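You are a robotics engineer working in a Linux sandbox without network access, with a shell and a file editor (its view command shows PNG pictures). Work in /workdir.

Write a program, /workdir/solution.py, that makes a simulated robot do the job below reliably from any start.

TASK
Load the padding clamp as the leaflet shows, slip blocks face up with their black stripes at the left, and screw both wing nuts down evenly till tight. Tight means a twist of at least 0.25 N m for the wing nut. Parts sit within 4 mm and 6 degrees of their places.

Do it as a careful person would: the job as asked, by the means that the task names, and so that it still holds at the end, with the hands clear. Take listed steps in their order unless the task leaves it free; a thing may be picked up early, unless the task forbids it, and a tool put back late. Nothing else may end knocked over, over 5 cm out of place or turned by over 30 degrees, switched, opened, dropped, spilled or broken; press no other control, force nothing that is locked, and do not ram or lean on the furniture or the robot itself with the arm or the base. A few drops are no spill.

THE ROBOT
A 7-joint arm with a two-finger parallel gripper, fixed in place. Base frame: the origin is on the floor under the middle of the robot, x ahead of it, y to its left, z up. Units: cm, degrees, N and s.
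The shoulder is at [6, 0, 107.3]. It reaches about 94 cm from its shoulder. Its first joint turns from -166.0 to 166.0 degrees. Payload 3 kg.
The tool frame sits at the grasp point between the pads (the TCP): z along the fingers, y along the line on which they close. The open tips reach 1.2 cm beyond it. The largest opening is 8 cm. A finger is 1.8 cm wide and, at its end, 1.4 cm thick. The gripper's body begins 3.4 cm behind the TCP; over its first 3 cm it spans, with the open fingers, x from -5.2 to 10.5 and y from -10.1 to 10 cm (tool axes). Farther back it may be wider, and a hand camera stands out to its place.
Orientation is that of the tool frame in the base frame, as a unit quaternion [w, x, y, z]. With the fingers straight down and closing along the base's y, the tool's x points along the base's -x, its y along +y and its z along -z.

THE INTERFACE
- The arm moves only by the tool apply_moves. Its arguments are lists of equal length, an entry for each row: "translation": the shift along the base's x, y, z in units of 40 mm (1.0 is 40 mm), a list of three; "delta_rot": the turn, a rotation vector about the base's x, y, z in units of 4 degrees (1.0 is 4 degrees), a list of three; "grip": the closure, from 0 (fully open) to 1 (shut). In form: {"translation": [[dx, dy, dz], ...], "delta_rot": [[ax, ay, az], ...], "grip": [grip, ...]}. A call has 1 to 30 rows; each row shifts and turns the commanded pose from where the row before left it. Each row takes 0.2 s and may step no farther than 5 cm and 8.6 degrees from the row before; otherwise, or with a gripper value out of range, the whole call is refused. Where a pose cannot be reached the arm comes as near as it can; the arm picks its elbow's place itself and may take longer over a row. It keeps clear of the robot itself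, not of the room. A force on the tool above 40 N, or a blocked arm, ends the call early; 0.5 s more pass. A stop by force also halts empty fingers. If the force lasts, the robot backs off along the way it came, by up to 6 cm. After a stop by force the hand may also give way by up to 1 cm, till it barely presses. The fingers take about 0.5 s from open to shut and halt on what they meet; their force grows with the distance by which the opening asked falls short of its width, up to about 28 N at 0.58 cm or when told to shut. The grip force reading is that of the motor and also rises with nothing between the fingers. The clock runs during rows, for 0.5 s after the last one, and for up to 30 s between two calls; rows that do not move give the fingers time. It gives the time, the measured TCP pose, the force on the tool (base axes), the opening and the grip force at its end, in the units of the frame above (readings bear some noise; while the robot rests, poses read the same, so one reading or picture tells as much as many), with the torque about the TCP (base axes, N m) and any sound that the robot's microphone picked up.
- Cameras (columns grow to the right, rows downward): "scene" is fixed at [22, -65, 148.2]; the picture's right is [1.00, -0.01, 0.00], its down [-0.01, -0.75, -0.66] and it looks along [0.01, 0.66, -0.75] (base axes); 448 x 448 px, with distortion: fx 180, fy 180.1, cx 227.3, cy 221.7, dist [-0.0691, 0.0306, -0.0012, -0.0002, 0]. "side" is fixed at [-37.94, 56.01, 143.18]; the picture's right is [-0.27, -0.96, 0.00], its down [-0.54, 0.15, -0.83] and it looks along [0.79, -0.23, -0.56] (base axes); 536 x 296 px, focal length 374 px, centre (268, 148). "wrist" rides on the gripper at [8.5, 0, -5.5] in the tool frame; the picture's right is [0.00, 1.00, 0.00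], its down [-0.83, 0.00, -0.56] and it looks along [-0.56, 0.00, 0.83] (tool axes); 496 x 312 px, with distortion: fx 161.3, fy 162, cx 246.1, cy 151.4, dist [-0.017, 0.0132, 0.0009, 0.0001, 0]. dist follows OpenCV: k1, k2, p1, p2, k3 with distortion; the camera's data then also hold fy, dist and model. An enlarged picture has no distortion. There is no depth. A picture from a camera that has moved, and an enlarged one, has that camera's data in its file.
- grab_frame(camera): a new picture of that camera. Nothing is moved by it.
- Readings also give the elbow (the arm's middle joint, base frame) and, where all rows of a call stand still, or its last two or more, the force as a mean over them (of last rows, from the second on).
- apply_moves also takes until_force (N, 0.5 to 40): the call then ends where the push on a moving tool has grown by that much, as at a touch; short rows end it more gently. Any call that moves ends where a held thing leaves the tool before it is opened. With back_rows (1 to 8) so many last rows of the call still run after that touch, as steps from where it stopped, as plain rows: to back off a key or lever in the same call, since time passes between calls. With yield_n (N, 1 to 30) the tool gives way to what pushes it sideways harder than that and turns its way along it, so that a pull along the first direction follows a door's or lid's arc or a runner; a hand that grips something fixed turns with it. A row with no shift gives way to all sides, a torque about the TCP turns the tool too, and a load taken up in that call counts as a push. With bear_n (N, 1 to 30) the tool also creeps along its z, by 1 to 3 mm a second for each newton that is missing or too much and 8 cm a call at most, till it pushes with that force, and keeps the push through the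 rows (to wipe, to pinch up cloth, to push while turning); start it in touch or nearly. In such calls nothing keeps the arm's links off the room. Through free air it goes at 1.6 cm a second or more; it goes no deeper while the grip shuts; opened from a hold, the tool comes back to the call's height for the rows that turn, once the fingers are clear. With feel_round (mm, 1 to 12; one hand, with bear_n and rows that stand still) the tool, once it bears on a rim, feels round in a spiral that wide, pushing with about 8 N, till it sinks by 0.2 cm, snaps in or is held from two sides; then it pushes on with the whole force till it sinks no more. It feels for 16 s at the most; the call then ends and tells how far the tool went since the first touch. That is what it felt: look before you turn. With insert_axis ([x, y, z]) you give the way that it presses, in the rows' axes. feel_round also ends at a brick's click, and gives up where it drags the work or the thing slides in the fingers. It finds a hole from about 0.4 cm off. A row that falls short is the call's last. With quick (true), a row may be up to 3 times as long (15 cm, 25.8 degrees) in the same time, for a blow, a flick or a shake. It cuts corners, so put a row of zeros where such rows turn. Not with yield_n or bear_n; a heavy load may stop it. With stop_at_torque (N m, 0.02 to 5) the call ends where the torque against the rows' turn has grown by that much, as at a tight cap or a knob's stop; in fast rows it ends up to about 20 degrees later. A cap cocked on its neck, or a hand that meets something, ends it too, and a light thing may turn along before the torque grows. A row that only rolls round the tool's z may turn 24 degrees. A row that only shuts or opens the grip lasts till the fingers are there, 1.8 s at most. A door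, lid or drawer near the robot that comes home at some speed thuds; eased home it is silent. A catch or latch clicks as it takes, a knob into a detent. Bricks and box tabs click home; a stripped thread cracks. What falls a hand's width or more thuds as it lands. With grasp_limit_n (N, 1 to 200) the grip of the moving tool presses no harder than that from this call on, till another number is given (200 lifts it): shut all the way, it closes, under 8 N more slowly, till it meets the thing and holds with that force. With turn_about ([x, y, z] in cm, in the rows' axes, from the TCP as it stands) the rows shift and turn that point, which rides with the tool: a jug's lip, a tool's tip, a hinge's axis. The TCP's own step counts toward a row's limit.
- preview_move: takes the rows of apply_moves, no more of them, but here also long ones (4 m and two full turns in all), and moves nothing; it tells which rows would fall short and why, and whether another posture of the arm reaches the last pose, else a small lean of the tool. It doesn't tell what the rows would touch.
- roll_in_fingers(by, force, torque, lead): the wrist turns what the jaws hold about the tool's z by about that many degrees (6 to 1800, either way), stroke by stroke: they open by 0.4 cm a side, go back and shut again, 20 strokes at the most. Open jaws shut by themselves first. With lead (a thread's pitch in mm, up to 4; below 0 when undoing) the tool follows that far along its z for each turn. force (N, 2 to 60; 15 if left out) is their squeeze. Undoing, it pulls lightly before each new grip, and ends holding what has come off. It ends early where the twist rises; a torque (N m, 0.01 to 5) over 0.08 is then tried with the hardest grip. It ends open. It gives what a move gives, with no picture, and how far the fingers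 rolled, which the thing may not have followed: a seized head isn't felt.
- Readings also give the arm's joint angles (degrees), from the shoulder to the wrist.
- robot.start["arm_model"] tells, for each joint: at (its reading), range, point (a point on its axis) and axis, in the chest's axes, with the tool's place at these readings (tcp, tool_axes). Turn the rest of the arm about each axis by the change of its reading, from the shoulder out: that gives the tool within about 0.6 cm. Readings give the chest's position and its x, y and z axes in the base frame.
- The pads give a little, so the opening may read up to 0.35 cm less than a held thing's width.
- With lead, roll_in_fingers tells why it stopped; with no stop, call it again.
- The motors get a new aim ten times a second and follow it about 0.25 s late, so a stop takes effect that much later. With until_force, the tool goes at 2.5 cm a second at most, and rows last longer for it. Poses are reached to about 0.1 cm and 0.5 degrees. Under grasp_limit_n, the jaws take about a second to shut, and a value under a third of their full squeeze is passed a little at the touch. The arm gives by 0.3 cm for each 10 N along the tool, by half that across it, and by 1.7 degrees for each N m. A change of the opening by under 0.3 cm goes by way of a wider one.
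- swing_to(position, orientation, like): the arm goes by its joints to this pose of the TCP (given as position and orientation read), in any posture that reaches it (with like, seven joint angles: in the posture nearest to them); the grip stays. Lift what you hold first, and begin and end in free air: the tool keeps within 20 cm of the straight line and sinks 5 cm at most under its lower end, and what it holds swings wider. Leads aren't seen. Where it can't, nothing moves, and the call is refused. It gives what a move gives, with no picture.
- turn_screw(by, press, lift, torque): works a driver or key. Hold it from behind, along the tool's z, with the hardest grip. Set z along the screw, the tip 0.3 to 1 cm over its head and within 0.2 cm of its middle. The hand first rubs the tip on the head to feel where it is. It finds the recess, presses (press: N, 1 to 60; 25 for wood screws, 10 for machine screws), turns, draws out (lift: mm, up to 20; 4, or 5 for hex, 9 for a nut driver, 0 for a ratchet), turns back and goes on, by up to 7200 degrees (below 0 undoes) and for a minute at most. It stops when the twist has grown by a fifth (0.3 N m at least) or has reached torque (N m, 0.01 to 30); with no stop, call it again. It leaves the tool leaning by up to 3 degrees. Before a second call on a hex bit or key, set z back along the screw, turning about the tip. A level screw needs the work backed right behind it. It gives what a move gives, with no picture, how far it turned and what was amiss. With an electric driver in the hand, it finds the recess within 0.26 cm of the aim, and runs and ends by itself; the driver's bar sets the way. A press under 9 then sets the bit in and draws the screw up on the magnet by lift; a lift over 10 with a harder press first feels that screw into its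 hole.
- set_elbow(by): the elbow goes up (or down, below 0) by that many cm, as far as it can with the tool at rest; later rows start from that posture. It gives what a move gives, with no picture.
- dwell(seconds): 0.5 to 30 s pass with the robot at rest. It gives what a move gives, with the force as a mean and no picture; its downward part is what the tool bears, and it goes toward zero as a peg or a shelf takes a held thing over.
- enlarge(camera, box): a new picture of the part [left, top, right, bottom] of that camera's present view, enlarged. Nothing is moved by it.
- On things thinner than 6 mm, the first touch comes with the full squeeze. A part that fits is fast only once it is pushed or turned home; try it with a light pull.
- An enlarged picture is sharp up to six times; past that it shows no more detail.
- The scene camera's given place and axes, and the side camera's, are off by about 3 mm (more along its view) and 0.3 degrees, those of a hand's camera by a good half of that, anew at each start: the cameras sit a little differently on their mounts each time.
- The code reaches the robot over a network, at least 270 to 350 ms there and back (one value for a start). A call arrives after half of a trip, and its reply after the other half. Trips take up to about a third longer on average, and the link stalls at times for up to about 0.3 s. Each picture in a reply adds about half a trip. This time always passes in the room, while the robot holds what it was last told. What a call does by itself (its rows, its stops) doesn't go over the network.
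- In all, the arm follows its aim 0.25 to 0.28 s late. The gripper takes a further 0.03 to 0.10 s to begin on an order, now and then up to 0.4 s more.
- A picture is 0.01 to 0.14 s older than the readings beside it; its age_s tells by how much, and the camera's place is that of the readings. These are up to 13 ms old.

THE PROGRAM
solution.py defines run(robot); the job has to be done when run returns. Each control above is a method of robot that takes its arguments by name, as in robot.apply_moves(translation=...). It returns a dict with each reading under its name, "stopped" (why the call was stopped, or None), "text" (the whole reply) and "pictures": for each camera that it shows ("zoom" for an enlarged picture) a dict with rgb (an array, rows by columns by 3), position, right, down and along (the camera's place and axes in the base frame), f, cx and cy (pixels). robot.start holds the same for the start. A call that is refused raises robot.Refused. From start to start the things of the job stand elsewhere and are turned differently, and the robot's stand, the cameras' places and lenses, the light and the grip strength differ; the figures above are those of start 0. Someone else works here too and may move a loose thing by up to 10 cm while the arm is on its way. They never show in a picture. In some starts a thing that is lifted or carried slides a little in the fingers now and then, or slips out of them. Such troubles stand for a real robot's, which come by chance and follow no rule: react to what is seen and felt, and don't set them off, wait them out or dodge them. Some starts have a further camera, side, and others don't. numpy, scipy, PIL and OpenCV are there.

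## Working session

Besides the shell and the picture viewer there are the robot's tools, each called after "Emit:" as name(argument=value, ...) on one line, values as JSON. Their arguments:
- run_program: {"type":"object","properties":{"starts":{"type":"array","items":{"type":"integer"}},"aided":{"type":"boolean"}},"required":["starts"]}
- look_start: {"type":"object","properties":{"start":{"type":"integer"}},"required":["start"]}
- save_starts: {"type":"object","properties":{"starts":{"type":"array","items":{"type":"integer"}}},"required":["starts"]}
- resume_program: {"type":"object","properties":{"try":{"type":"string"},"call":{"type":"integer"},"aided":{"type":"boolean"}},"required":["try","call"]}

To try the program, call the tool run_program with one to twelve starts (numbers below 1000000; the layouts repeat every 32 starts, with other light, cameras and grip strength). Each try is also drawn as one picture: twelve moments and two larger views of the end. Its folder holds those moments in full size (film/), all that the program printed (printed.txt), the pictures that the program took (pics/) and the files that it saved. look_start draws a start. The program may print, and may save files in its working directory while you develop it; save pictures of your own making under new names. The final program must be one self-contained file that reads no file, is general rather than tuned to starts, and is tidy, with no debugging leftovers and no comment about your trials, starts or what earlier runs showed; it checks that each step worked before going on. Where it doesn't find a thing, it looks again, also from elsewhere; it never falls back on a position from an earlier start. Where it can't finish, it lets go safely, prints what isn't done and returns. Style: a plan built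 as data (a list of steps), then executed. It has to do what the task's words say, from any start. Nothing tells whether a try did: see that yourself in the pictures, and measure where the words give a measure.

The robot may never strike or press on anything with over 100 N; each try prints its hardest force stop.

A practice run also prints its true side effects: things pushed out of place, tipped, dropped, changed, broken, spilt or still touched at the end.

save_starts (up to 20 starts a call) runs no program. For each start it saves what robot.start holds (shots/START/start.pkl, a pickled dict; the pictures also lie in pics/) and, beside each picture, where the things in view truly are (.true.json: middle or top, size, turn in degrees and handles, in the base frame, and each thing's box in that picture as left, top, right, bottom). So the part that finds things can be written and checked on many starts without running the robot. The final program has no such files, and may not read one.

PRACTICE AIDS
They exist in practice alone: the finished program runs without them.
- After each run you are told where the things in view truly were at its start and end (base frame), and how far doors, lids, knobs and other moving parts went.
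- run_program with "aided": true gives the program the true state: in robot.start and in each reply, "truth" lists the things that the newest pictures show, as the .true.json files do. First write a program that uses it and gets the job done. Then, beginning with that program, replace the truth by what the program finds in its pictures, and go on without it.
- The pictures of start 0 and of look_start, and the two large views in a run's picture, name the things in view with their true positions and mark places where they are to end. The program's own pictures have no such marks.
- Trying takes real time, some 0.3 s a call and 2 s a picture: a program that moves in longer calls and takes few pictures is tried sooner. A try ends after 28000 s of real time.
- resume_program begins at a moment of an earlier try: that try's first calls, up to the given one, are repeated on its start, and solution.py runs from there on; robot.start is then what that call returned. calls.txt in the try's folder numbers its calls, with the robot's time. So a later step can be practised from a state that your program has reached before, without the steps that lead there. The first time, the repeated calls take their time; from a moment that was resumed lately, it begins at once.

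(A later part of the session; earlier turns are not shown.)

```bash
cd /workdir && ls && wc -l src/*.py dev/*.py && cat dev/build.sh && cat src/a_geometry.py src/b_things.py
```

```text
__pycache__
dev
pics
runs
shots
solution.py
src
start0
   113 src/a_geometry.py
   110 src/b_things.py
   173 src/c_vision.py
   226 src/d_planning.py
   107 src/e_arm.py
   399 src/f_job.py
    16 dev/chk.py
    51 dev/collect.py
     8 dev/common.py
    39 dev/data.py
    13 dev/hand.py
    48 dev/hook.py
    11 dev/lay.py
    32 dev/lib0.py
    37 dev/lib1.py
    20 dev/meas.py
    14 dev/mont.py
     8 dev/sheet.py
     4 dev/short.py
    21 dev/spy.py
    25 dev/t1.py
    16 dev/t10.py
    19 dev/t11.py
    10 dev/t12.py
    25 dev/t2.py
    15 dev/t3.py
    33 dev/t4.py
    30 dev/t5.py
    20 dev/t6.py
    36 dev/t7.py
    42 dev/t8.py
    35 dev/t9.py
    11 dev/tab.py
    39 dev/tri.py
     7 dev/v1.py
    11 dev/v2.py
     9 dev/v3.py
    18 dev/x1.py
    18 dev/x2.py
  1869 total
#!/bin/bash
cd /workdir; cat src/*.py > solution.py; for f in "$@"; do cat dev/$f.py >> solution.py; done; python -c "import ast;ast.parse(open('/workdir/solution.py').read())"
"""Load the padding clamp and screw both wing nuts down.

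Lengths are in cm and angles in degrees. A pose is [x, y, z, yaw, pitch, roll].
Bench frame: origin on the table under the clamp's middle, x to the right, y to the back, z up.
Hand frame: origin at the TCP, z up towards the wrist, y along the jaws, the camera at -x.
A box is the 4 x 4 matrix that maps the cube from -1 to 1 onto it.
"""
from contextlib import suppress
from dataclasses import dataclass, field, replace
from functools import cache
from itertools import islice, product

import cv2
import numpy as np
from numpy.linalg import inv, norm
from scipy.ndimage import gaussian_filter1d
from scipy.spatial.transform import Rotation


class Trouble(Exception):
    """Something did not go as planned."""


# ---------------------------------------------------------------- geometry

def pose(x=0.0, y=0.0, z=0.0, yaw=0.0, pitch=0.0, roll=0.0):
    return np.array([x, y, z, yaw, pitch, roll], float)


def wrap(angle, near=0.0, period=360.0):
    return (angle - near + period / 2) % period - period / 2 + near


def matrix(poses):
    poses = np.asarray(poses, float)
    flat = poses.reshape(-1, 6)
    frames = np.tile(np.eye(4), (len(flat), 1, 1))
    frames[:, :3, :3] = Rotation.from_euler('ZYX', flat[:, 3:], degrees=True).as_matrix()
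    frames[:, :3, 3] = flat[:, :3]
    return frames.reshape(poses.shape[:-1] + (4, 4))


def frame(*values, **named):
    return matrix(pose(*values, **named))


def pose_of(frames, near=0.0):
    flat = frames.reshape(-1, 4, 4)
    turns = flat[:, :3, :3]
    angles = np.degrees([np.arctan2(turns[:, 1, 0], turns[:, 0, 0]),
                         np.arcsin(np.clip(-turns[:, 2, 0], -1, 1)),
                         np.arctan2(turns[:, 2, 1], turns[:, 2, 2])])
    angles[0] = wrap(angles[0], near)
    return np.c_[flat[:, :3, 3], angles.T].reshape(frames.shape[:-2] + (6,))


def moved(by, points):
    return np.asarray(points) @ by[:3, :3].T + by[:3, 3]


def unit(vectors):
    return vectors / np.maximum(norm(vectors, axis=-1, keepdims=True), 1e-9)


def dot(first, second):
    return np.sum(first * second, axis=-1)


def span(extent):
    """An interval, given by its ends or by its half width about zero."""
    return sorted(extent) if isinstance(extent, tuple) else (-extent, extent)


def boxes(*extents):
    ends = np.array([[span(side) for side in extent] for extent in extents], float)
    result = np.tile(np.eye(4), (len(ends), 1, 1))
    result[:, :3, 3] = ends.mean(-1)
    result[:, range(3), range(3)] = np.diff(ends)[..., 0] / 2
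    return result


def grown(solids, margin):
    result = solids.copy()
    result[..., :3, :3] *= 1 + margin / norm(solids[..., :3, :3], axis=-2, keepdims=True)
    return result


def corners(solids):
    return np.concatenate([moved(box, list(product((-1, 1), repeat=3))) for box in solids])


def gaps(first, second):
    """Separation of boxes, pair by pair, along their best separating axis."""
    one, other = (np.swapaxes(box[:, :3, :3], 1, 2) for box in (first, second))
    crossed = np.cross(one[:, :, None], other[:, None, :]).reshape(-1, 9, 3)
    axes = unit(np.concatenate([one, other, crossed], axis=1) + 1e-7)
    apart = np.abs(dot(axes, (first - second)[:, None, :3, 3]))
    for box in (first, second):
        apart -= np.abs(axes @ box[:, :3, :3]).sum(-1)
    return apart.max(-1)


def hidden(eye, points, solids):
    """Which points have one of the boxes between them and the eye."""
    blocked = np.zeros(len(points), bool)
    targets = points + 0.12 * unit(eye - points)
    for inward in inv(solids):
        start = moved(inward, eye)
        way = moved(inward, targets) - start + 1e-9
        low, high = (-1 - start) / way, (1 - start) / way
        enter, leave = np.minimum(low, high).max(1), np.maximum(low, high).min(1)
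        blocked |= (enter < leave) & (enter < 1) & (leave > 0)
    return blocked


# ---------------------------------------------------------------- the things

# Kinds of edge: against the background, bright to the left, a thin dark line, any change.
OUTLINE, STEP, LINE, CREASE = range(4)
TABLE_COLOUR = (190, 187, 190)
PAPER = {'yellow': (222, 222, 138), 'pink': (197, 159, 175),
         'white': (205, 209, 213), 'green': (162, 198, 160)}
LAYER = 1.6
GUIDE_TOP = 9.1
STUD_X, STUD_TOP = 9.8, 11.8
BAR_TOP = 6 * LAYER + 1.4
LEAFLET_FACE = frame(y=7.3, z=0.3, roll=60)


def edges(path, kind, radius=0.0, spacing=0.35):
    """Rows of point, tangent, kind and rounding radius along a path."""
    rows = []
    for start, end in zip(np.array(path[:-1], float), np.array(path[1:], float)):
        count = max(1, round(norm(end - start) / spacing))
        rows += [[*(start + (end - start) * (i + 0.5) / count), *unit(end - start), kind, radius]
                 for i in range(count)]
    return np.array(rows)


def rectangle(x, y, z):
    (left, right), (front, back) = span(x), span(y)
    return [(left, front, z), (right, front, z), (right, back, z), (left, back, z), (left, front, z)]


def circle(x, radius, z):
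    return [(x + radius * np.cos(a), radius * np.sin(a), z) for a in np.linspace(0, 2 * np.pi, 33)]


def outline(solids, radius=0.0):
    """Every edge of the boxes, both ways round; a view picks those that it sees as the outline."""
    sides = [(start, end) for start, end in product(product((-1, 1), repeat=3), repeat=2)
             if np.count_nonzero(np.subtract(start, end)) == 1]
    return np.concatenate([edges(moved(core, side), OUTLINE, radius)
                           for core, side in product(grown(solids, -radius), sides)])


@dataclass(eq=False)
class Shape:
    solids: np.ndarray
    edges: np.ndarray
    top: float = 0.0                            # height of the face that is seen from above
    paint: list = field(default_factory=list)   # that face as (polygon, colour), from the ground up
    period: float = 180.0                       # the turn after which it looks the same
    twins: list = field(default_factory=list)   # poses that a coarse look does not tell apart


def slab_paint(x, y, colour):
    return [(rectangle(x + 0.9, y + 0.9, 0), TABLE_COLOUR), (rectangle(x, y, 0), colour)]


def slip_block(colour):
    solids, stripe = boxes((7, 2.7, (0, LAYER))), rectangle((-6.4, -5.2), 2.5, LAYER)
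    marks = [outline(solids), edges(rectangle(7, 2.7, LAYER), STEP), edges(stripe[::-1], STEP, spacing=0.2)]
    marks += [edges([(-2, y, LAYER), (6.3, y, LAYER)], LINE) for y in (0.24, -0.86, -1.96)]
    paint = [(stripe, (50, 50, 50)),
             (rectangle((-4.15, 1.55), (1.55, 2.25), 0), np.multiply(colour, 0.7)),
             (rectangle((2.9, 6.4), (1.55, 2.25), 0), np.multiply(colour, (1, 0.75, 0.75)))]
    return Shape(solids, np.concatenate(marks), LAYER, slab_paint(7, 2.7, colour) + paint, 360.0,
                 [pose(), pose(-11.6, yaw=180)])


def plank(x, y, height, colour, holes=()):
    solids, rim = boxes((x, y, (0, height))), rectangle(x - 0.04, y - 0.04, height - 0.04)
    holes = [circle(place, 0.52, height) for place in holes]
    marks = [outline(solids, 0.12), edges(rim, CREASE), *(edges(hole, CREASE) for hole in holes)]
    marks += [edges(end, CREASE, spacing=0.15) for end in (rim[1:3], rim[3:5])]
    paint = slab_paint(x, y, colour) + [(hole, (45, 35, 30)) for hole in holes]
    return Shape(solids, np.concatenate(marks), height, paint, twins=[pose(yaw=yaw) for yaw in (0, -4, 4)])


def wing_nut():
    profile = [(0.85, 1.3), (1.4, 2.05), (1.85, 2.05), (2.07, 1.8), (2.07, 1.35), (1.6, 0.7)]
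    wings = [edges([(side * x, y, z) for x, z in profile], CREASE, spacing=0.12)
             for side, y in product((-1, 1), (-0.2, 0.2))]
    hole, hub = circle(0, 0.43, 1.1), circle(0, 0.8, 1.1)
    return Shape(boxes((0.9, 0.9, (0, 1.1)), (2.07, 0.2, (0.3, 2.05))),
                 np.concatenate([edges(hole[::-1], STEP), edges(hub, STEP), *wings]), 1.1,
                 [(circle(0, 1.15, 0), (140,) * 3), (hub, (220,) * 3), (hole, (40,) * 3)],
                 twins=[pose(yaw=yaw) for yaw in range(0, 180, 15)])


def padding_clamp():
    base = boxes((12, 4.5, (0, LAYER)))
    walls = boxes(*[((side * 7.1, side * 7.42), 3.2, (LAYER, GUIDE_TOP)) for side in (-1, 1)],
                  *[((side * 5.6, side * 7.1), (lip * 2.87, lip * 3.22), (LAYER, GUIDE_TOP))
                    for side, lip in product((-1, 1), repeat=2)])
    studs = boxes(*[((x - 0.4, x + 0.4), 0.4, (LAYER, STUD_TOP)) for x in (-STUD_X, STUD_X)])
    return Shape(np.concatenate([base, walls, studs]), np.concatenate([outline(base, 0.28), outline(walls, 0.08)]),
                 LAYER, [(rectangle(13.5, 6, 0), TABLE_COLOUR), (rectangle(12, 4.5, 0), (62, 68, 76))])


def leaflet():
    card, foot = boxes((21, (0, 30.2), (-0.3, 0))), boxes((21, (7.4, 26.5), (0, 0.3)))
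    rim, panel = rectangle(21, (0, 30.2), 0), rectangle((1.0, 19.3), (1.2, 8.05), 0)
    return Shape(np.concatenate([LEAFLET_FACE @ card, foot]),
                 np.concatenate([edges(moved(LEAFLET_FACE, rim), CREASE, spacing=0.8),
                                 edges(moved(LEAFLET_FACE, panel[::-1]), STEP)]))


BLOCKS = {name: slip_block(colour) for name, colour in PAPER.items()}
BOARD = plank(7, 2.7, LAYER, (175, 143, 98))
BAR = plank(11.6, 1.4, 1.4, (122, 86, 60), (-STUD_X, STUD_X))
NUT, CLAMP, LEAFLET = wing_nut(), padding_clamp(), leaflet()
```

```bash
cd /workdir && cat src/c_vision.py
```

```text
# ---------------------------------------------------------------- seeing

@dataclass(eq=False)
class View:
    """An enlarged picture of the hand camera."""
    rgb: np.ndarray
    focal: float
    centre: np.ndarray
    camera: np.ndarray   # the camera's frame: x right, y down, z ahead
    blinds: np.ndarray   # boxes that block the sight

    @property
    def eye(self):
        return self.camera[:3, 3]

    def pixels(self, points):
        local = moved(inv(self.camera), points)
        return local[..., :2] / np.maximum(local[..., 2:], 0.01) * self.focal + self.centre

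    def colours(self, points):
        return cv2.remap(self.rgb, self.pixels(points).astype(np.float32), None,
                         cv2.INTER_LINEAR, borderMode=cv2.BORDER_REPLICATE)

    def sees(self, points):
        pixels = self.pixels(points)
        framed = np.all((pixels > 2) & (pixels < np.subtract(self.rgb.shape[1::-1], 3)), axis=1)
        return framed & ~hidden(self.eye, points, self.blinds)


def tones(rgb):
    """Brightness and two hues, in which light and colour cast are mere offsets."""
    red, green, blue = np.moveaxis(np.log(np.asarray(rgb, np.float32) + 30), -1, 0)
    return np.stack([(red + green + blue) / 3, 3 * (red - green), 2 * (green - blue)], axis=-1)


def search(view, shape, middle, radius, scale, yaws, count=1):
    """Match the shape's paint against a plan of the table round `middle`: a list of (score, frame)."""
    ticks = np.arange(-radius, radius, 1 / scale)
    grid = np.stack([*np.meshgrid(ticks, ticks), np.full((len(ticks),) * 2, shape.top)], axis=-1) + middle
    seen = view.sees(grid.reshape(-1, 3)).reshape(grid.shape[:2])
    plan = cv2.GaussianBlur(tones(view.colours(grid)), (0, 0), 0.8)
    plan += np.random.default_rng(0).normal(0, 0.03, plan.shape).astype(np.float32)
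    half = int(norm(np.array(shape.paint[0][0])[:, :2], axis=1).max() * scale) + 1
    size = 2 * half + 1
    scores = []
    for yaw in yaws:
        canvas = np.full((4 * size, 4 * size, 4), (*shape.paint[0][1], 0), np.float32)
        for polygon, colour in shape.paint:
            ring = moved(frame(yaw=yaw), polygon)[:, :2] * 4 * scale + 2 * size - 0.5
            cv2.fillPoly(canvas, [np.int32(ring.round())], (*map(float, colour), 1.0))
        canvas = cv2.resize(canvas, (size, size), interpolation=cv2.INTER_AREA)
        pattern = cv2.GaussianBlur(tones(canvas[..., :3]), (0, 0), 0.8)
        scores.append(cv2.matchTemplate(plan, pattern, cv2.TM_CCOEFF_NORMED, mask=np.uint8(canvas[..., 3] > 0.5)))
    inner = np.s_[half:-half, half:-half]
    places, scores = grid[inner], np.nan_to_num(scores) * seen[inner]
    found = []
    for _ in range(count):
        turn, row, column = np.unravel_index(scores.argmax(), scores.shape)
        found.append((scores[turn, row, column], frame(*places[row, column, :2], middle[2], yaws[turn])))
        scores[:, norm(places - places[row, column], axis=-1) < 2.5] = 0
    return found


def visible_edges(view, shape, placed):
    """Edge points in sight, with the direction across each edge and its kind."""
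    points = moved(placed, shape.edges[:, :3])
    across = unit(np.cross(points - view.eye, shape.edges[:, 3:6] @ placed[:3, :3].T))
    points += shape.edges[:, 7:] * across
    kinds, solids = shape.edges[:, 6].astype(int), placed @ shape.solids
    beside = points + (0.03 + 0.45 * shape.edges[:, 7:]) * across
    masked = (kinds == OUTLINE) & hidden(view.eye, beside + 30 * unit(beside - view.eye), solids)
    keep = view.sees(points) & ~masked
    return points[keep], across[keep], kinds[keep]


def trace(view, shape, placed, reach):
    """Look for each edge within `reach` of where it should be.

    Gives the points, the directions across, the offsets found, their trust and a pixel's size there.
    """
    points, across, kinds = visible_edges(view, shape, placed)
    if len(points) < 10:
        raise Trouble('a thing is out of sight')
    pixel = 0.01 / norm(view.pixels(points + 0.01 * across) - view.pixels(points), axis=1)
    extent = max(2.5, reach / np.median(pixel))
    steps = np.arange(-round(2 * extent) - 5, round(2 * extent) + 6) / 2
    profile = view.colours(points[:, None] + (pixel[:, None] * steps)[..., None] * across[:, None])
    change = 2 * norm(gaussian_filter1d(profile, 1.6, axis=1, order=1), axis=2) / np.sqrt(3)
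    fall = -2 * gaussian_filter1d(profile.max(2), 1.6, axis=1, order=1)
    dip = -3 * np.gradient(fall, axis=1)
    strength = np.choose(kinds[:, None], [change, fall, dip, change])
    peaks = (strength >= np.roll(strength, 1, 1)) & (strength > np.roll(strength, -1, 1)) & (abs(steps) <= extent)
    rating = np.where(peaks, strength, 0) * (1 - 0.5 * (steps / extent) ** 2)
    index, best = np.arange(len(points)), rating.argmax(1)
    before, peak, after = (strength[index, np.clip(best + k, 0, len(steps) - 1)] for k in (-1, 0, 1))
    shift = np.clip((after - before) / (4 * np.maximum(2 * peak - before - after, 1e-6)), -0.5, 0.5)
    trust = np.clip((rating[index, best] - 2) / 6, 0, 1)
    return points, across, (steps[best] + shift) * pixel, trust, pixel


def levers(about, points, across):
    """How far each edge moves across itself for a small change of the pose of the frame `about`."""
    points, across = moved(inv(about), points), across @ about[:3, :3]
    return np.c_[across, np.radians(np.cross(points, across))[:, ::-1]]


def solve(rows, offsets, trust, pixel, freedom, drift, reach):
    """Robust step of the unknowns, whose total `drift` is expected to stay within about `freedom`."""
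    stiffness = 1 / np.maximum(freedom, 1e-5) ** 2
    step = np.zeros(len(drift))
    for share in (1, 0.6, 0.4, 0.25, 0.15, 0.1, 0.1):
        misfit = (offsets - rows @ step) / np.maximum(share * reach, pixel)
        weighted = rows.T * trust / (1 + misfit ** 2) ** 2 / (1.5 * pixel) ** 2
        step = np.linalg.solve(weighted @ rows + np.diag(stiffness), weighted @ offsets - stiffness * drift)
    return step


def narrowing(reach):
    return reach * np.array([1, 1, 0.6, 0.3, 0.15, 0, 0])


def agreement(view, shape, placed):
    """The share of the edges that lie where they should."""
    _, _, offsets, trust, pixel = trace(view, shape, placed, 0)
    return np.mean(trust * np.exp(-(offsets / np.maximum(1.5 * pixel, 0.06)) ** 2 / 2))


def fit(view, shape, placed, freedom, reach):
    """Draw a shape onto its edges in the picture: its frame and how well it agrees."""
    drift = np.zeros(6)
    for width in narrowing(reach):
        points, across, *found = trace(view, shape, placed, width)
        step = solve(levers(placed, points, across), *found, freedom, drift, width)
        placed, drift = placed @ matrix(step), drift + step
    return placed, agreement(view, shape, placed)


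def best_fit(view, shape, guesses, freedom, reach):
    best = guesses[0], 0.0
    for guess in guesses:
        with suppress(Trouble):
            best = max(best, fit(view, shape, guess, freedom, reach), key=lambda result: result[1])
    return best


def hue(view, points):
    points = points[view.sees(points)]
    if not len(points):
        raise Trouble('a thing is out of sight')
    return np.median(tones(view.colours(points[None]))[0, :, 1:], axis=0)


def spread(box):
    """Points over the top of a box."""
    return moved(box, list(product(np.linspace(-0.9, 0.9, 15), np.linspace(-0.8, 0.8, 7), [1])))


def calibrate(views):
    """Fit the clamp and the error of the camera's mount to views from all round."""
    freedom = np.r_[pose(2, 2, 0, 3), pose(0.15, 0.15, 0.25, 0.1, 0.1, 0.1)]
    placed, mount, drift = np.eye(4), np.eye(4), np.zeros(12)
    for width in narrowing(0.8):
        data = []
        for view in views:
            points, across, *found = trace(view, CLAMP, placed, width)
            data.append([np.c_[levers(placed, points, across), -levers(view.camera, points, across)], *found])
        step = solve(*map(np.concatenate, zip(*data)), freedom, drift, width)
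        placed, mount, drift = placed @ matrix(step[:6]), mount @ matrix(step[6:]), drift + step
        for view in views:
            view.camera = view.camera @ matrix(step[6:])
    return placed, mount, min(agreement(view, CLAMP, placed) for view in views)
```

```bash
cd /workdir && cat src/d_planning.py src/e_arm.py
```

```text
# ---------------------------------------------------------------- planning

TABLE_HEIGHT = 76.0
SHOULDER = np.array([6.0, 0.0, 107.3])
JOINT_RANGES = np.array([(-155, 155), (-97, 97), (-155, 155), (32, 171), (-155, 155), (-30, 176), (-206, 116)])
HAND = np.concatenate([
    boxes((2.1, 10.1, (3.4, 11)), ((2, 5.2), 2, (4.4, 8.7)), ((-8.6, -2), 1.3, (7.2, 10.2)),
          (1.5, (4, 10), (11, 13.5)), (4.8, 4.8, (10.7, 28))),
    frame(-9.4, 0, 6.85, pitch=-34) @ boxes((1.35, 1.3, 1.35)),
    frame(yaw=225) @ boxes(((0, 9), 3, (11, 17)))])
BACK_OF_TABLE = boxes((90, (30.5, 80), (0, 26)), ((-56, -39.5), (19.5, 31), (0, 4.5)))
NOTHING = np.zeros((0, 4, 4))
JAW_PLAY = 0.8


@cache
def hand_boxes(opening):
    """Both finger tips, both finger roots, the gripper's body and all that rides on it."""
    fingers = [(width, (side * opening / 2, side * (opening / 2 + thickness)), height)
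               for width, thickness, height in ((0.9, 1.4, (-1.2, 1.2)), (1.05, 2.55, (1.1, 3.4)))
               for side in (-1, 1)]
    return np.concatenate([boxes(*fingers), HAND])


def posture(hands):
    """Joint angles, with the elbow up, for hand frames given in the base frame."""
    upper, lower = 32.66, 39.28
    up = hands[:, :3, 2]
    head = hands[:, :3, 3] + 20.7 * up - SHOULDER
    forearm = unit(head * [1, 1, 0])
    for _ in range(8):
        outward = unit(forearm - dot(forearm, up)[:, None] * up)
        wrist = head - 8.8 * outward
        azimuth, slope = np.arctan2(wrist[:, 1], wrist[:, 0]), np.arccos(unit(wrist)[:, 2])
        stretch = np.clip(norm(wrist, axis=1), 7, 71.9)
        above, below = (np.arccos((near ** 2 + stretch ** 2 - far ** 2) / (2 * near * stretch))
                        for near, far in ((upper, lower), (lower, upper)))
        lean, dip = slope - above - np.radians(14.63), slope + below + np.radians(12.13)
        forearm = np.c_[np.cos(azimuth) * np.sin(dip), np.sin(azimuth) * np.sin(dip), np.cos(dip)]
    hinge, pivot = np.c_[-np.sin(azimuth), np.cos(azimuth), 0 * azimuth], np.cross(up, outward)
    return np.degrees([azimuth, lean, 0 * lean, dip - lean,
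                       np.arctan2(dot(np.cross(hinge, pivot), forearm), dot(hinge, pivot)),
                       np.arccos(-dot(forearm, up)),
                       np.arctan2(dot(outward, hands[:, :3, 1]), dot(outward, hands[:, :3, 0]))]).T


def line(start, goal, shift, turn):
    """Poses after `start` up to `goal`, at most `shift` and `turn` apart."""
    change = goal - start
    count = int(max(norm(change[:3]) / shift, np.abs(change[3:]).sum() / turn)) + 1
    return np.linspace(start, goal, count + 1)[1:]


def clearance(frames, solids, obstacles, enough=2.0):
    """For each frame, the least gap between the boxes that ride on it and the obstacles."""
    riders = frames[:, None] @ solids
    sizes = np.abs(riders[:, :, None, :3, :3]).sum(-1) + np.abs(obstacles[:, :3, :3]).sum(-1)
    apart = np.abs(riders[:, :, None, :3, 3] - obstacles[:, :3, 3]) - sizes
    which, rider, obstacle = np.nonzero(apart.max(-1) < enough)
    least = np.full(len(frames), enough)
    np.minimum.at(least, which, gaps(riders[which, rider], obstacles[obstacle]))
    return least


@dataclass(eq=False)
class Grasp:
    hand: np.ndarray   # the hand's frame in the part's
    width: float
    cost: float
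    exact: bool        # fit for seating the part, and not only for moving it

    @property
    def solids(self):
        return hand_boxes(self.width + JAW_PLAY)


def pinch(width, offset, yaw, pitch, roll=0.0):
    """The hand's frame on a part, with the open finger tips just above the part's underside."""
    hand = frame(offset, 0, 1.3, yaw, pitch, roll)
    lowest = corners(hand @ hand_boxes(width + JAW_PLAY)[:2])[:, 2].min()
    return hand @ frame(z=(0.18 - lowest) / hand[2, 2])


def slab_grasps(width, offsets, ideal):
    """Grasps across a slab, each at an offset from its middle towards the camera."""
    return [Grasp(pinch(width, -side * offset, 90 - side * 90, pitch), width,
                  abs(offset - ideal) / 5 + abs(pitch - 12) / 30, -1.5 <= offset - ideal <= 3.5 and 0 <= pitch <= 32)
            for side, offset, pitch in product((-1, 1), offsets, (-20, -10, 0, 6, 12, 16, 20, 24, 28, 32, 42))]


def nut_grasps():
    """Grasps on the hub, on both wing tips and on one wing; a leaning one serves only to fetch the nut."""
    ways = [(1.8, 0, skew, abs(skew) / 20, 9) for skew in range(-45, 46, 15)]
    ways += [(4.1, 0, 90 + skew, 0.4 + abs(skew) / 10, 10) for skew in (-15, -7, 0, 7, 15)]
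    ways += [(0.6 + abs(skew) / 25, offset, skew, 1.2 + abs(skew) / 20, 18)
             for offset, skew in product((-1.9, 1.9), (-45, -20, 0, 20, 45))]
    leans = list(product(range(-25, 51, 5), [0, *range(-25, -4, 4), *range(5, 26, 4)]))
    return [Grasp(pinch(width, offset, side + yaw, pitch, roll), width,
                  cost + abs(pitch) / 20 + (roll / fair_roll) ** 2, cost < 1 and pitch == roll == 0)
            for (width, offset, yaw, cost, fair_roll), side, (pitch, roll) in product(ways, (0, 180), leans)]


@dataclass(eq=False)
class Part:
    name: str
    shape: Shape
    grasps: list
    seat: np.ndarray           # where it belongs
    mouth: float               # the height at which it enters the clamp
    rolls: tuple = (0,)        # how it may lean at its seat, to keep the hand off the leaflet
    place: np.ndarray = None   # where it is known to lie
    seated: bool = False


def job_parts():
    layers = {**{f'{name} slip block': shape for name, shape in BLOCKS.items()}, 'pressing board': BOARD}
    across = slab_grasps(5.4, np.r_[-6:-2, -1.5:3.6:0.25, 4:7], 0)
    round_nut = nut_grasps()
    parts = [Part(name, shape, across, frame(z=LAYER * level), GUIDE_TOP, (0, 3, 6, 9))
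             for level, (name, shape) in enumerate(layers.items(), 1)]
    parts.append(Part('clamp bar', BAR, slab_grasps(2.8, np.r_[-10.8, -10:11, 10.8], 3), frame(z=6 * LAYER), STUD_TOP))
    parts += [Part(f'{side} wing nut', NUT, round_nut, frame(x, 0, STUD_TOP), STUD_TOP)
              for side, x in (('left', -STUD_X), ('right', STUD_X))]
    return {part.name: part for part in parts}


class Bench:
    """What is known of the table, and how the hand can move over it."""

    def __init__(self):
        self.origin = frame(z=TABLE_HEIGHT)
        self.fixtures = NOTHING
        self.parts = job_parts()

    def solids(self, but=()):
        lying = [part for part in self.parts.values() if part.place is not None and part not in but]
        return np.concatenate([self.fixtures, *(part.place @ part.shape.solids for part in lying)])

    def obstacles(self, but=()):
        return np.concatenate([self.solids(but), BACK_OF_TABLE])

    def easy_yaw(self, points):
        """The hand's yaw at which the last joint is in the middle of its range."""
        ray = points - moved(inv(self.origin), SHOULDER)
        return wrap(np.degrees(np.arctan2(ray[..., 1], ray[..., 0])), -pose_of(self.origin)[3]) + 45

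    def hand_pose(self, hands):
        return pose_of(hands, self.easy_yaw(hands[..., :3, 3]))

    def in_reach(self, poses, spare=0.0):
        joints = posture(self.origin @ matrix(poses))
        joints[:, 6] = wrap(joints[:, 6], self.easy_yaw(poses[:, :3]) - poses[:, 3] - 45)
        return np.all((joints > JOINT_RANGES[:, 0] + spare) & (joints < JOINT_RANGES[:, 1] - spare), axis=1)

    def route(self, start, goal, solids):
        """Poses that lead up, across and down, no higher than is needed."""
        obstacles, middle = self.obstacles(), pose(0, -8, 0, self.easy_yaw(np.zeros(3)))
        out, home = (end + pose(2 * np.sign(end[0]), -12) for end in (start, goal))
        detours = [], [out], [home], [middle], [out, middle], [middle, home]
        for lift, detour in product(np.arange(0.6, 40, 2), detours):
            height = min(start[2], goal[2] - 0.6) + lift
            stops = [pose(*stop[:2], max(stop[2], height), *stop[3:]) for stop in (start, *detour, goal)]
            across = np.concatenate([stops[:1], *(line(*leg, 1.5, 6) for leg in zip(stops, stops[1:]))])
            if not self.in_reach(across[min(3, len(across) - 1):]).all():
                continue
            room = clearance(matrix(across), solids, obstacles)
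            widening = 0.1 * np.arange(len(room)) - 0.15
            if np.all(room > np.clip(np.minimum(room[0] + widening, room[-1] + widening[::-1]), 0.15, 1.5)):
                return [*stops, goal]
        raise Trouble('the hand finds no way')

    def awkwardness(self, grasps, placed, obstacles, least_room=0.3):
        """The cost of each grasp on a part that lies at `placed`; infinite where it cannot be had."""
        hands = placed @ np.array([grasp.hand for grasp in grasps])
        room = clearance(hands, np.array([grasp.solids for grasp in grasps]), obstacles, 1.2)
        poses = self.hand_pose(hands)
        possible = (room > least_room) & self.in_reach(poses, 7) & self.in_reach(poses + pose(z=7), 7)
        return np.where(possible, 5 * (1.2 - room) ** 2, np.inf)

    def pick_costs(self, part, grasps, placed):
        return self.awkwardness(grasps, placed, self.obstacles([part])) + [grasp.cost for grasp in grasps]

    def landings(self, part, grasps, yaws=None):
        """For each grasp, the part's frame when it is let go in the clamp, and the cost of that."""
        obstacles = np.array([box for box in self.fixtures if corners([box])[:, 2].max() > part.seat[2, 3] + 0.1])
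        ways = list(product(part.rolls, yaws or np.arange(0, 360, part.shape.period)))
        frames = part.seat @ np.array([frame(z=3.5 * np.radians(roll), roll=roll) @ frame(yaw=yaw)
                                       for roll, yaw in ways])
        costs = np.array([self.awkwardness(grasps, placed, obstacles, 0.1) + roll / 5
                          for placed, (roll, _) in zip(frames, ways)])
        return frames[costs.argmin(0)], costs.min(0)

    def seating_costs(self, part):
        """The grasps with which the part can be put in its place, and what each costs there."""
        grasps = [grasp for grasp in part.grasps if grasp.exact]
        costs = self.landings(part, grasps)[1]
        if np.isinf(costs.min()):
            raise Trouble(f'the hand has no room to put the {part.name} in')
        good = np.flatnonzero(costs < costs.min() + 2)
        return [grasps[index] for index in good], costs[good] - costs.min()

    def free_spots(self, part, grasp, near):
        """Places on the table, the nearest first, to put the part down and take it anew for the clamp."""
        grasps, costs = self.seating_costs(part)
        spots = matrix([pose(side * x, y, 0, pose_of(near)[3] + yaw) for side, x, y, yaw
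                        in product((-1, 1), range(22, 41, 3), range(-11, 9, 3), range(0, 360, 30))])
        rim = spots[:, :3, :3] @ corners(part.shape.solids).T + spots[:, :3, 3:]
        spots = spots[(rim[:, 1].min(1) > -14) & (np.abs(rim[:, 0]).max(1) < 45)]
        spots = spots[clearance(spots, part.shape.solids, self.obstacles([part])) > 1.5]
        for spot in sorted(spots, key=lambda spot: norm((spot - near) * [5, 5, 5, 1])):
            if (self.pick_costs(part, [grasp], spot)[0] < grasp.cost + 0.1
                    and min(self.pick_costs(part, grasps, spot) + costs) < 1.5):
                yield spot

    def choose_grasp(self, part):
        """The best grasp for the part where it lies, and whether it serves all the way into the clamp."""
        grasps, costs = self.seating_costs(part)
        direct = self.pick_costs(part, grasps, part.place) + costs
        roundabout = self.pick_costs(part, part.grasps, part.place) + 2.5
        if np.isinf(roundabout.min()):
            raise Trouble(f'the hand cannot get at the {part.name}')
        if direct.min() < roundabout.min():
            return grasps[direct.argmin()], True
        return part.grasps[roundabout.argmin()], False


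# ---------------------------------------------------------------- moving

TOOL_AXES = np.diag([-1.0, 1.0, -1.0])


class Arm:
    """The robot's controls, in the bench's frame."""

    def __init__(self, robot, bench):
        self.robot, self.bench, self.reading = robot, bench, robot.start
        self.opening = self.width
        self.lens = robot.start['pictures']['wrist']
        camera = np.eye(4)
        camera[:3] = np.transpose([self.lens[key] for key in ('right', 'down', 'along', 'position')])
        self.mount = inv(bench.origin @ self.hand) @ camera

    @property
    def hand(self):
        hand = frame(*self.reading['position'])
        hand[:3, :3] = Rotation.from_quat(np.roll(self.reading['orientation'], -1)).as_matrix() @ TOOL_AXES
        return inv(self.bench.origin) @ hand

    @property
    def pose(self):
        hand = self.hand
        return pose_of(hand, self.bench.easy_yaw(hand[:3, 3]) - 45 - self.reading['joint angles'][6])

    @property
    def width(self):
        return self.reading['gripper_width']

    def play(self, poses, turning=True, **options):
        """Run through the poses, a row each. Tells whether a stop that was asked for has come."""
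        hands = self.bench.origin @ matrix([self.pose, *poses])
        shifts = np.diff(hands[:, :3, 3], axis=0) / 4
        turns = hands[1:, :3, :3] @ np.swapaxes(hands[:-1, :3, :3], 1, 2)
        turns = Rotation.from_matrix(turns).as_rotvec(degrees=True) / 4 * turning
        closure = float(np.clip(1 - self.opening / 8, 0, 1))
        for rows in np.array_split(range(len(poses)), (len(poses) + 29) // 30):
            self.reading = self.robot.apply_moves(translation=shifts[rows].tolist(), delta_rot=turns[rows].tolist(),
                                                  grip=[closure] * len(rows), **options)
            stop = self.reading['stopped']
            if stop and ('asked' in stop or (self.opening > 0 and 'left the tool' in stop)):
                return True
            if stop:
                raise Trouble(stop)
        return False

    def move(self, *goals, shift=4.0, turn=8.0, **options):
        """Go in straight lines, with a short rest at each goal so that no corner is cut."""
        poses = [self.pose]
        for goal in goals:
            if goal is goals[-1] or norm(goal - poses[-1]) > 0.1:
                poses += [*line(poses[-1], goal, shift, turn), goal, goal]
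        turning = np.ptp(poses, axis=0)[3:].max() > 0.25
        stopped = self.play(poses[1:-1], turning, **options)
        if not options and norm((self.pose - goals[-1]) / [1, 1, 1, 4, 4, 4]) > 1:
            raise Trouble('the arm fell short')
        return stopped

    def settle(self, goal):
        """Come down to a pose in small steps, each of which corrects what the last one missed."""
        for height in (0.3, 0.15, 0):
            self.move(goal + pose(z=height))

    def spin(self, yaw, pace, **options):
        """Turn the upright hand on the spot."""
        return self.move(self.pose + pose(yaw=yaw - self.pose[3]), turn=pace, **options)

    def lower(self, height, force):
        """Go straight down to a height, or to a touch."""
        goal = self.pose
        goal[2] = height
        return self.move(goal, shift=0.4, until_force=force)

    def jaws(self, opening):
        self.opening = opening
        self.play([self.pose] * 2, turning=False)

    def ease_elbow(self):
        """Bring a strayed elbow back up. Needs free air round the hand."""
        if abs(self.reading['joint angles'][2]) > 12:
            joints = posture((self.bench.origin @ self.hand)[None])[0]
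            joints[6] = wrap(joints[6], -45)
            with suppress(self.robot.Refused):
                self.reading = self.robot.swing_to(position=self.reading['position'],
                                                   orientation=self.reading['orientation'], like=joints.tolist())

    def look(self, points, blinds):
        """An enlarged picture of the points."""
        camera, lens = self.hand @ self.mount, self.lens
        pixels = View(lens['rgb'], lens['f'], np.array([lens['cx'], lens['cy']]), camera, blinds).pixels(points)
        box = np.clip([pixels.min(0), pixels.max(0)], 0, lens['rgb'].shape[1::-1])
        if min(box[1] - box[0]) < 8:
            raise Trouble('a thing is out of sight')
        zoom = self.robot.enlarge(camera='wrist', box=box.ravel().tolist())['pictures']['zoom']
        gripper = self.hand @ grown(hand_boxes(self.width)[:5], 0.15)
        return View(np.float32(zoom['rgb']), zoom['f'], np.array([zoom['cx'], zoom['cy']]) - 0.5, camera,
                    np.concatenate([gripper, blinds]))


def viewpoint(target, distance, yaw=90.0, pitch=0.0, bearing=20.0):
    """The hand's pose from which the camera sees the target `bearing` off the fingers' direction."""
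    sight = frame(-8.5, 0, 5.5, pitch=-bearing) @ frame(z=-distance)
    return pose(*(target - moved(frame(yaw=yaw, pitch=pitch), sight[:3, 3])), yaw, pitch)
```

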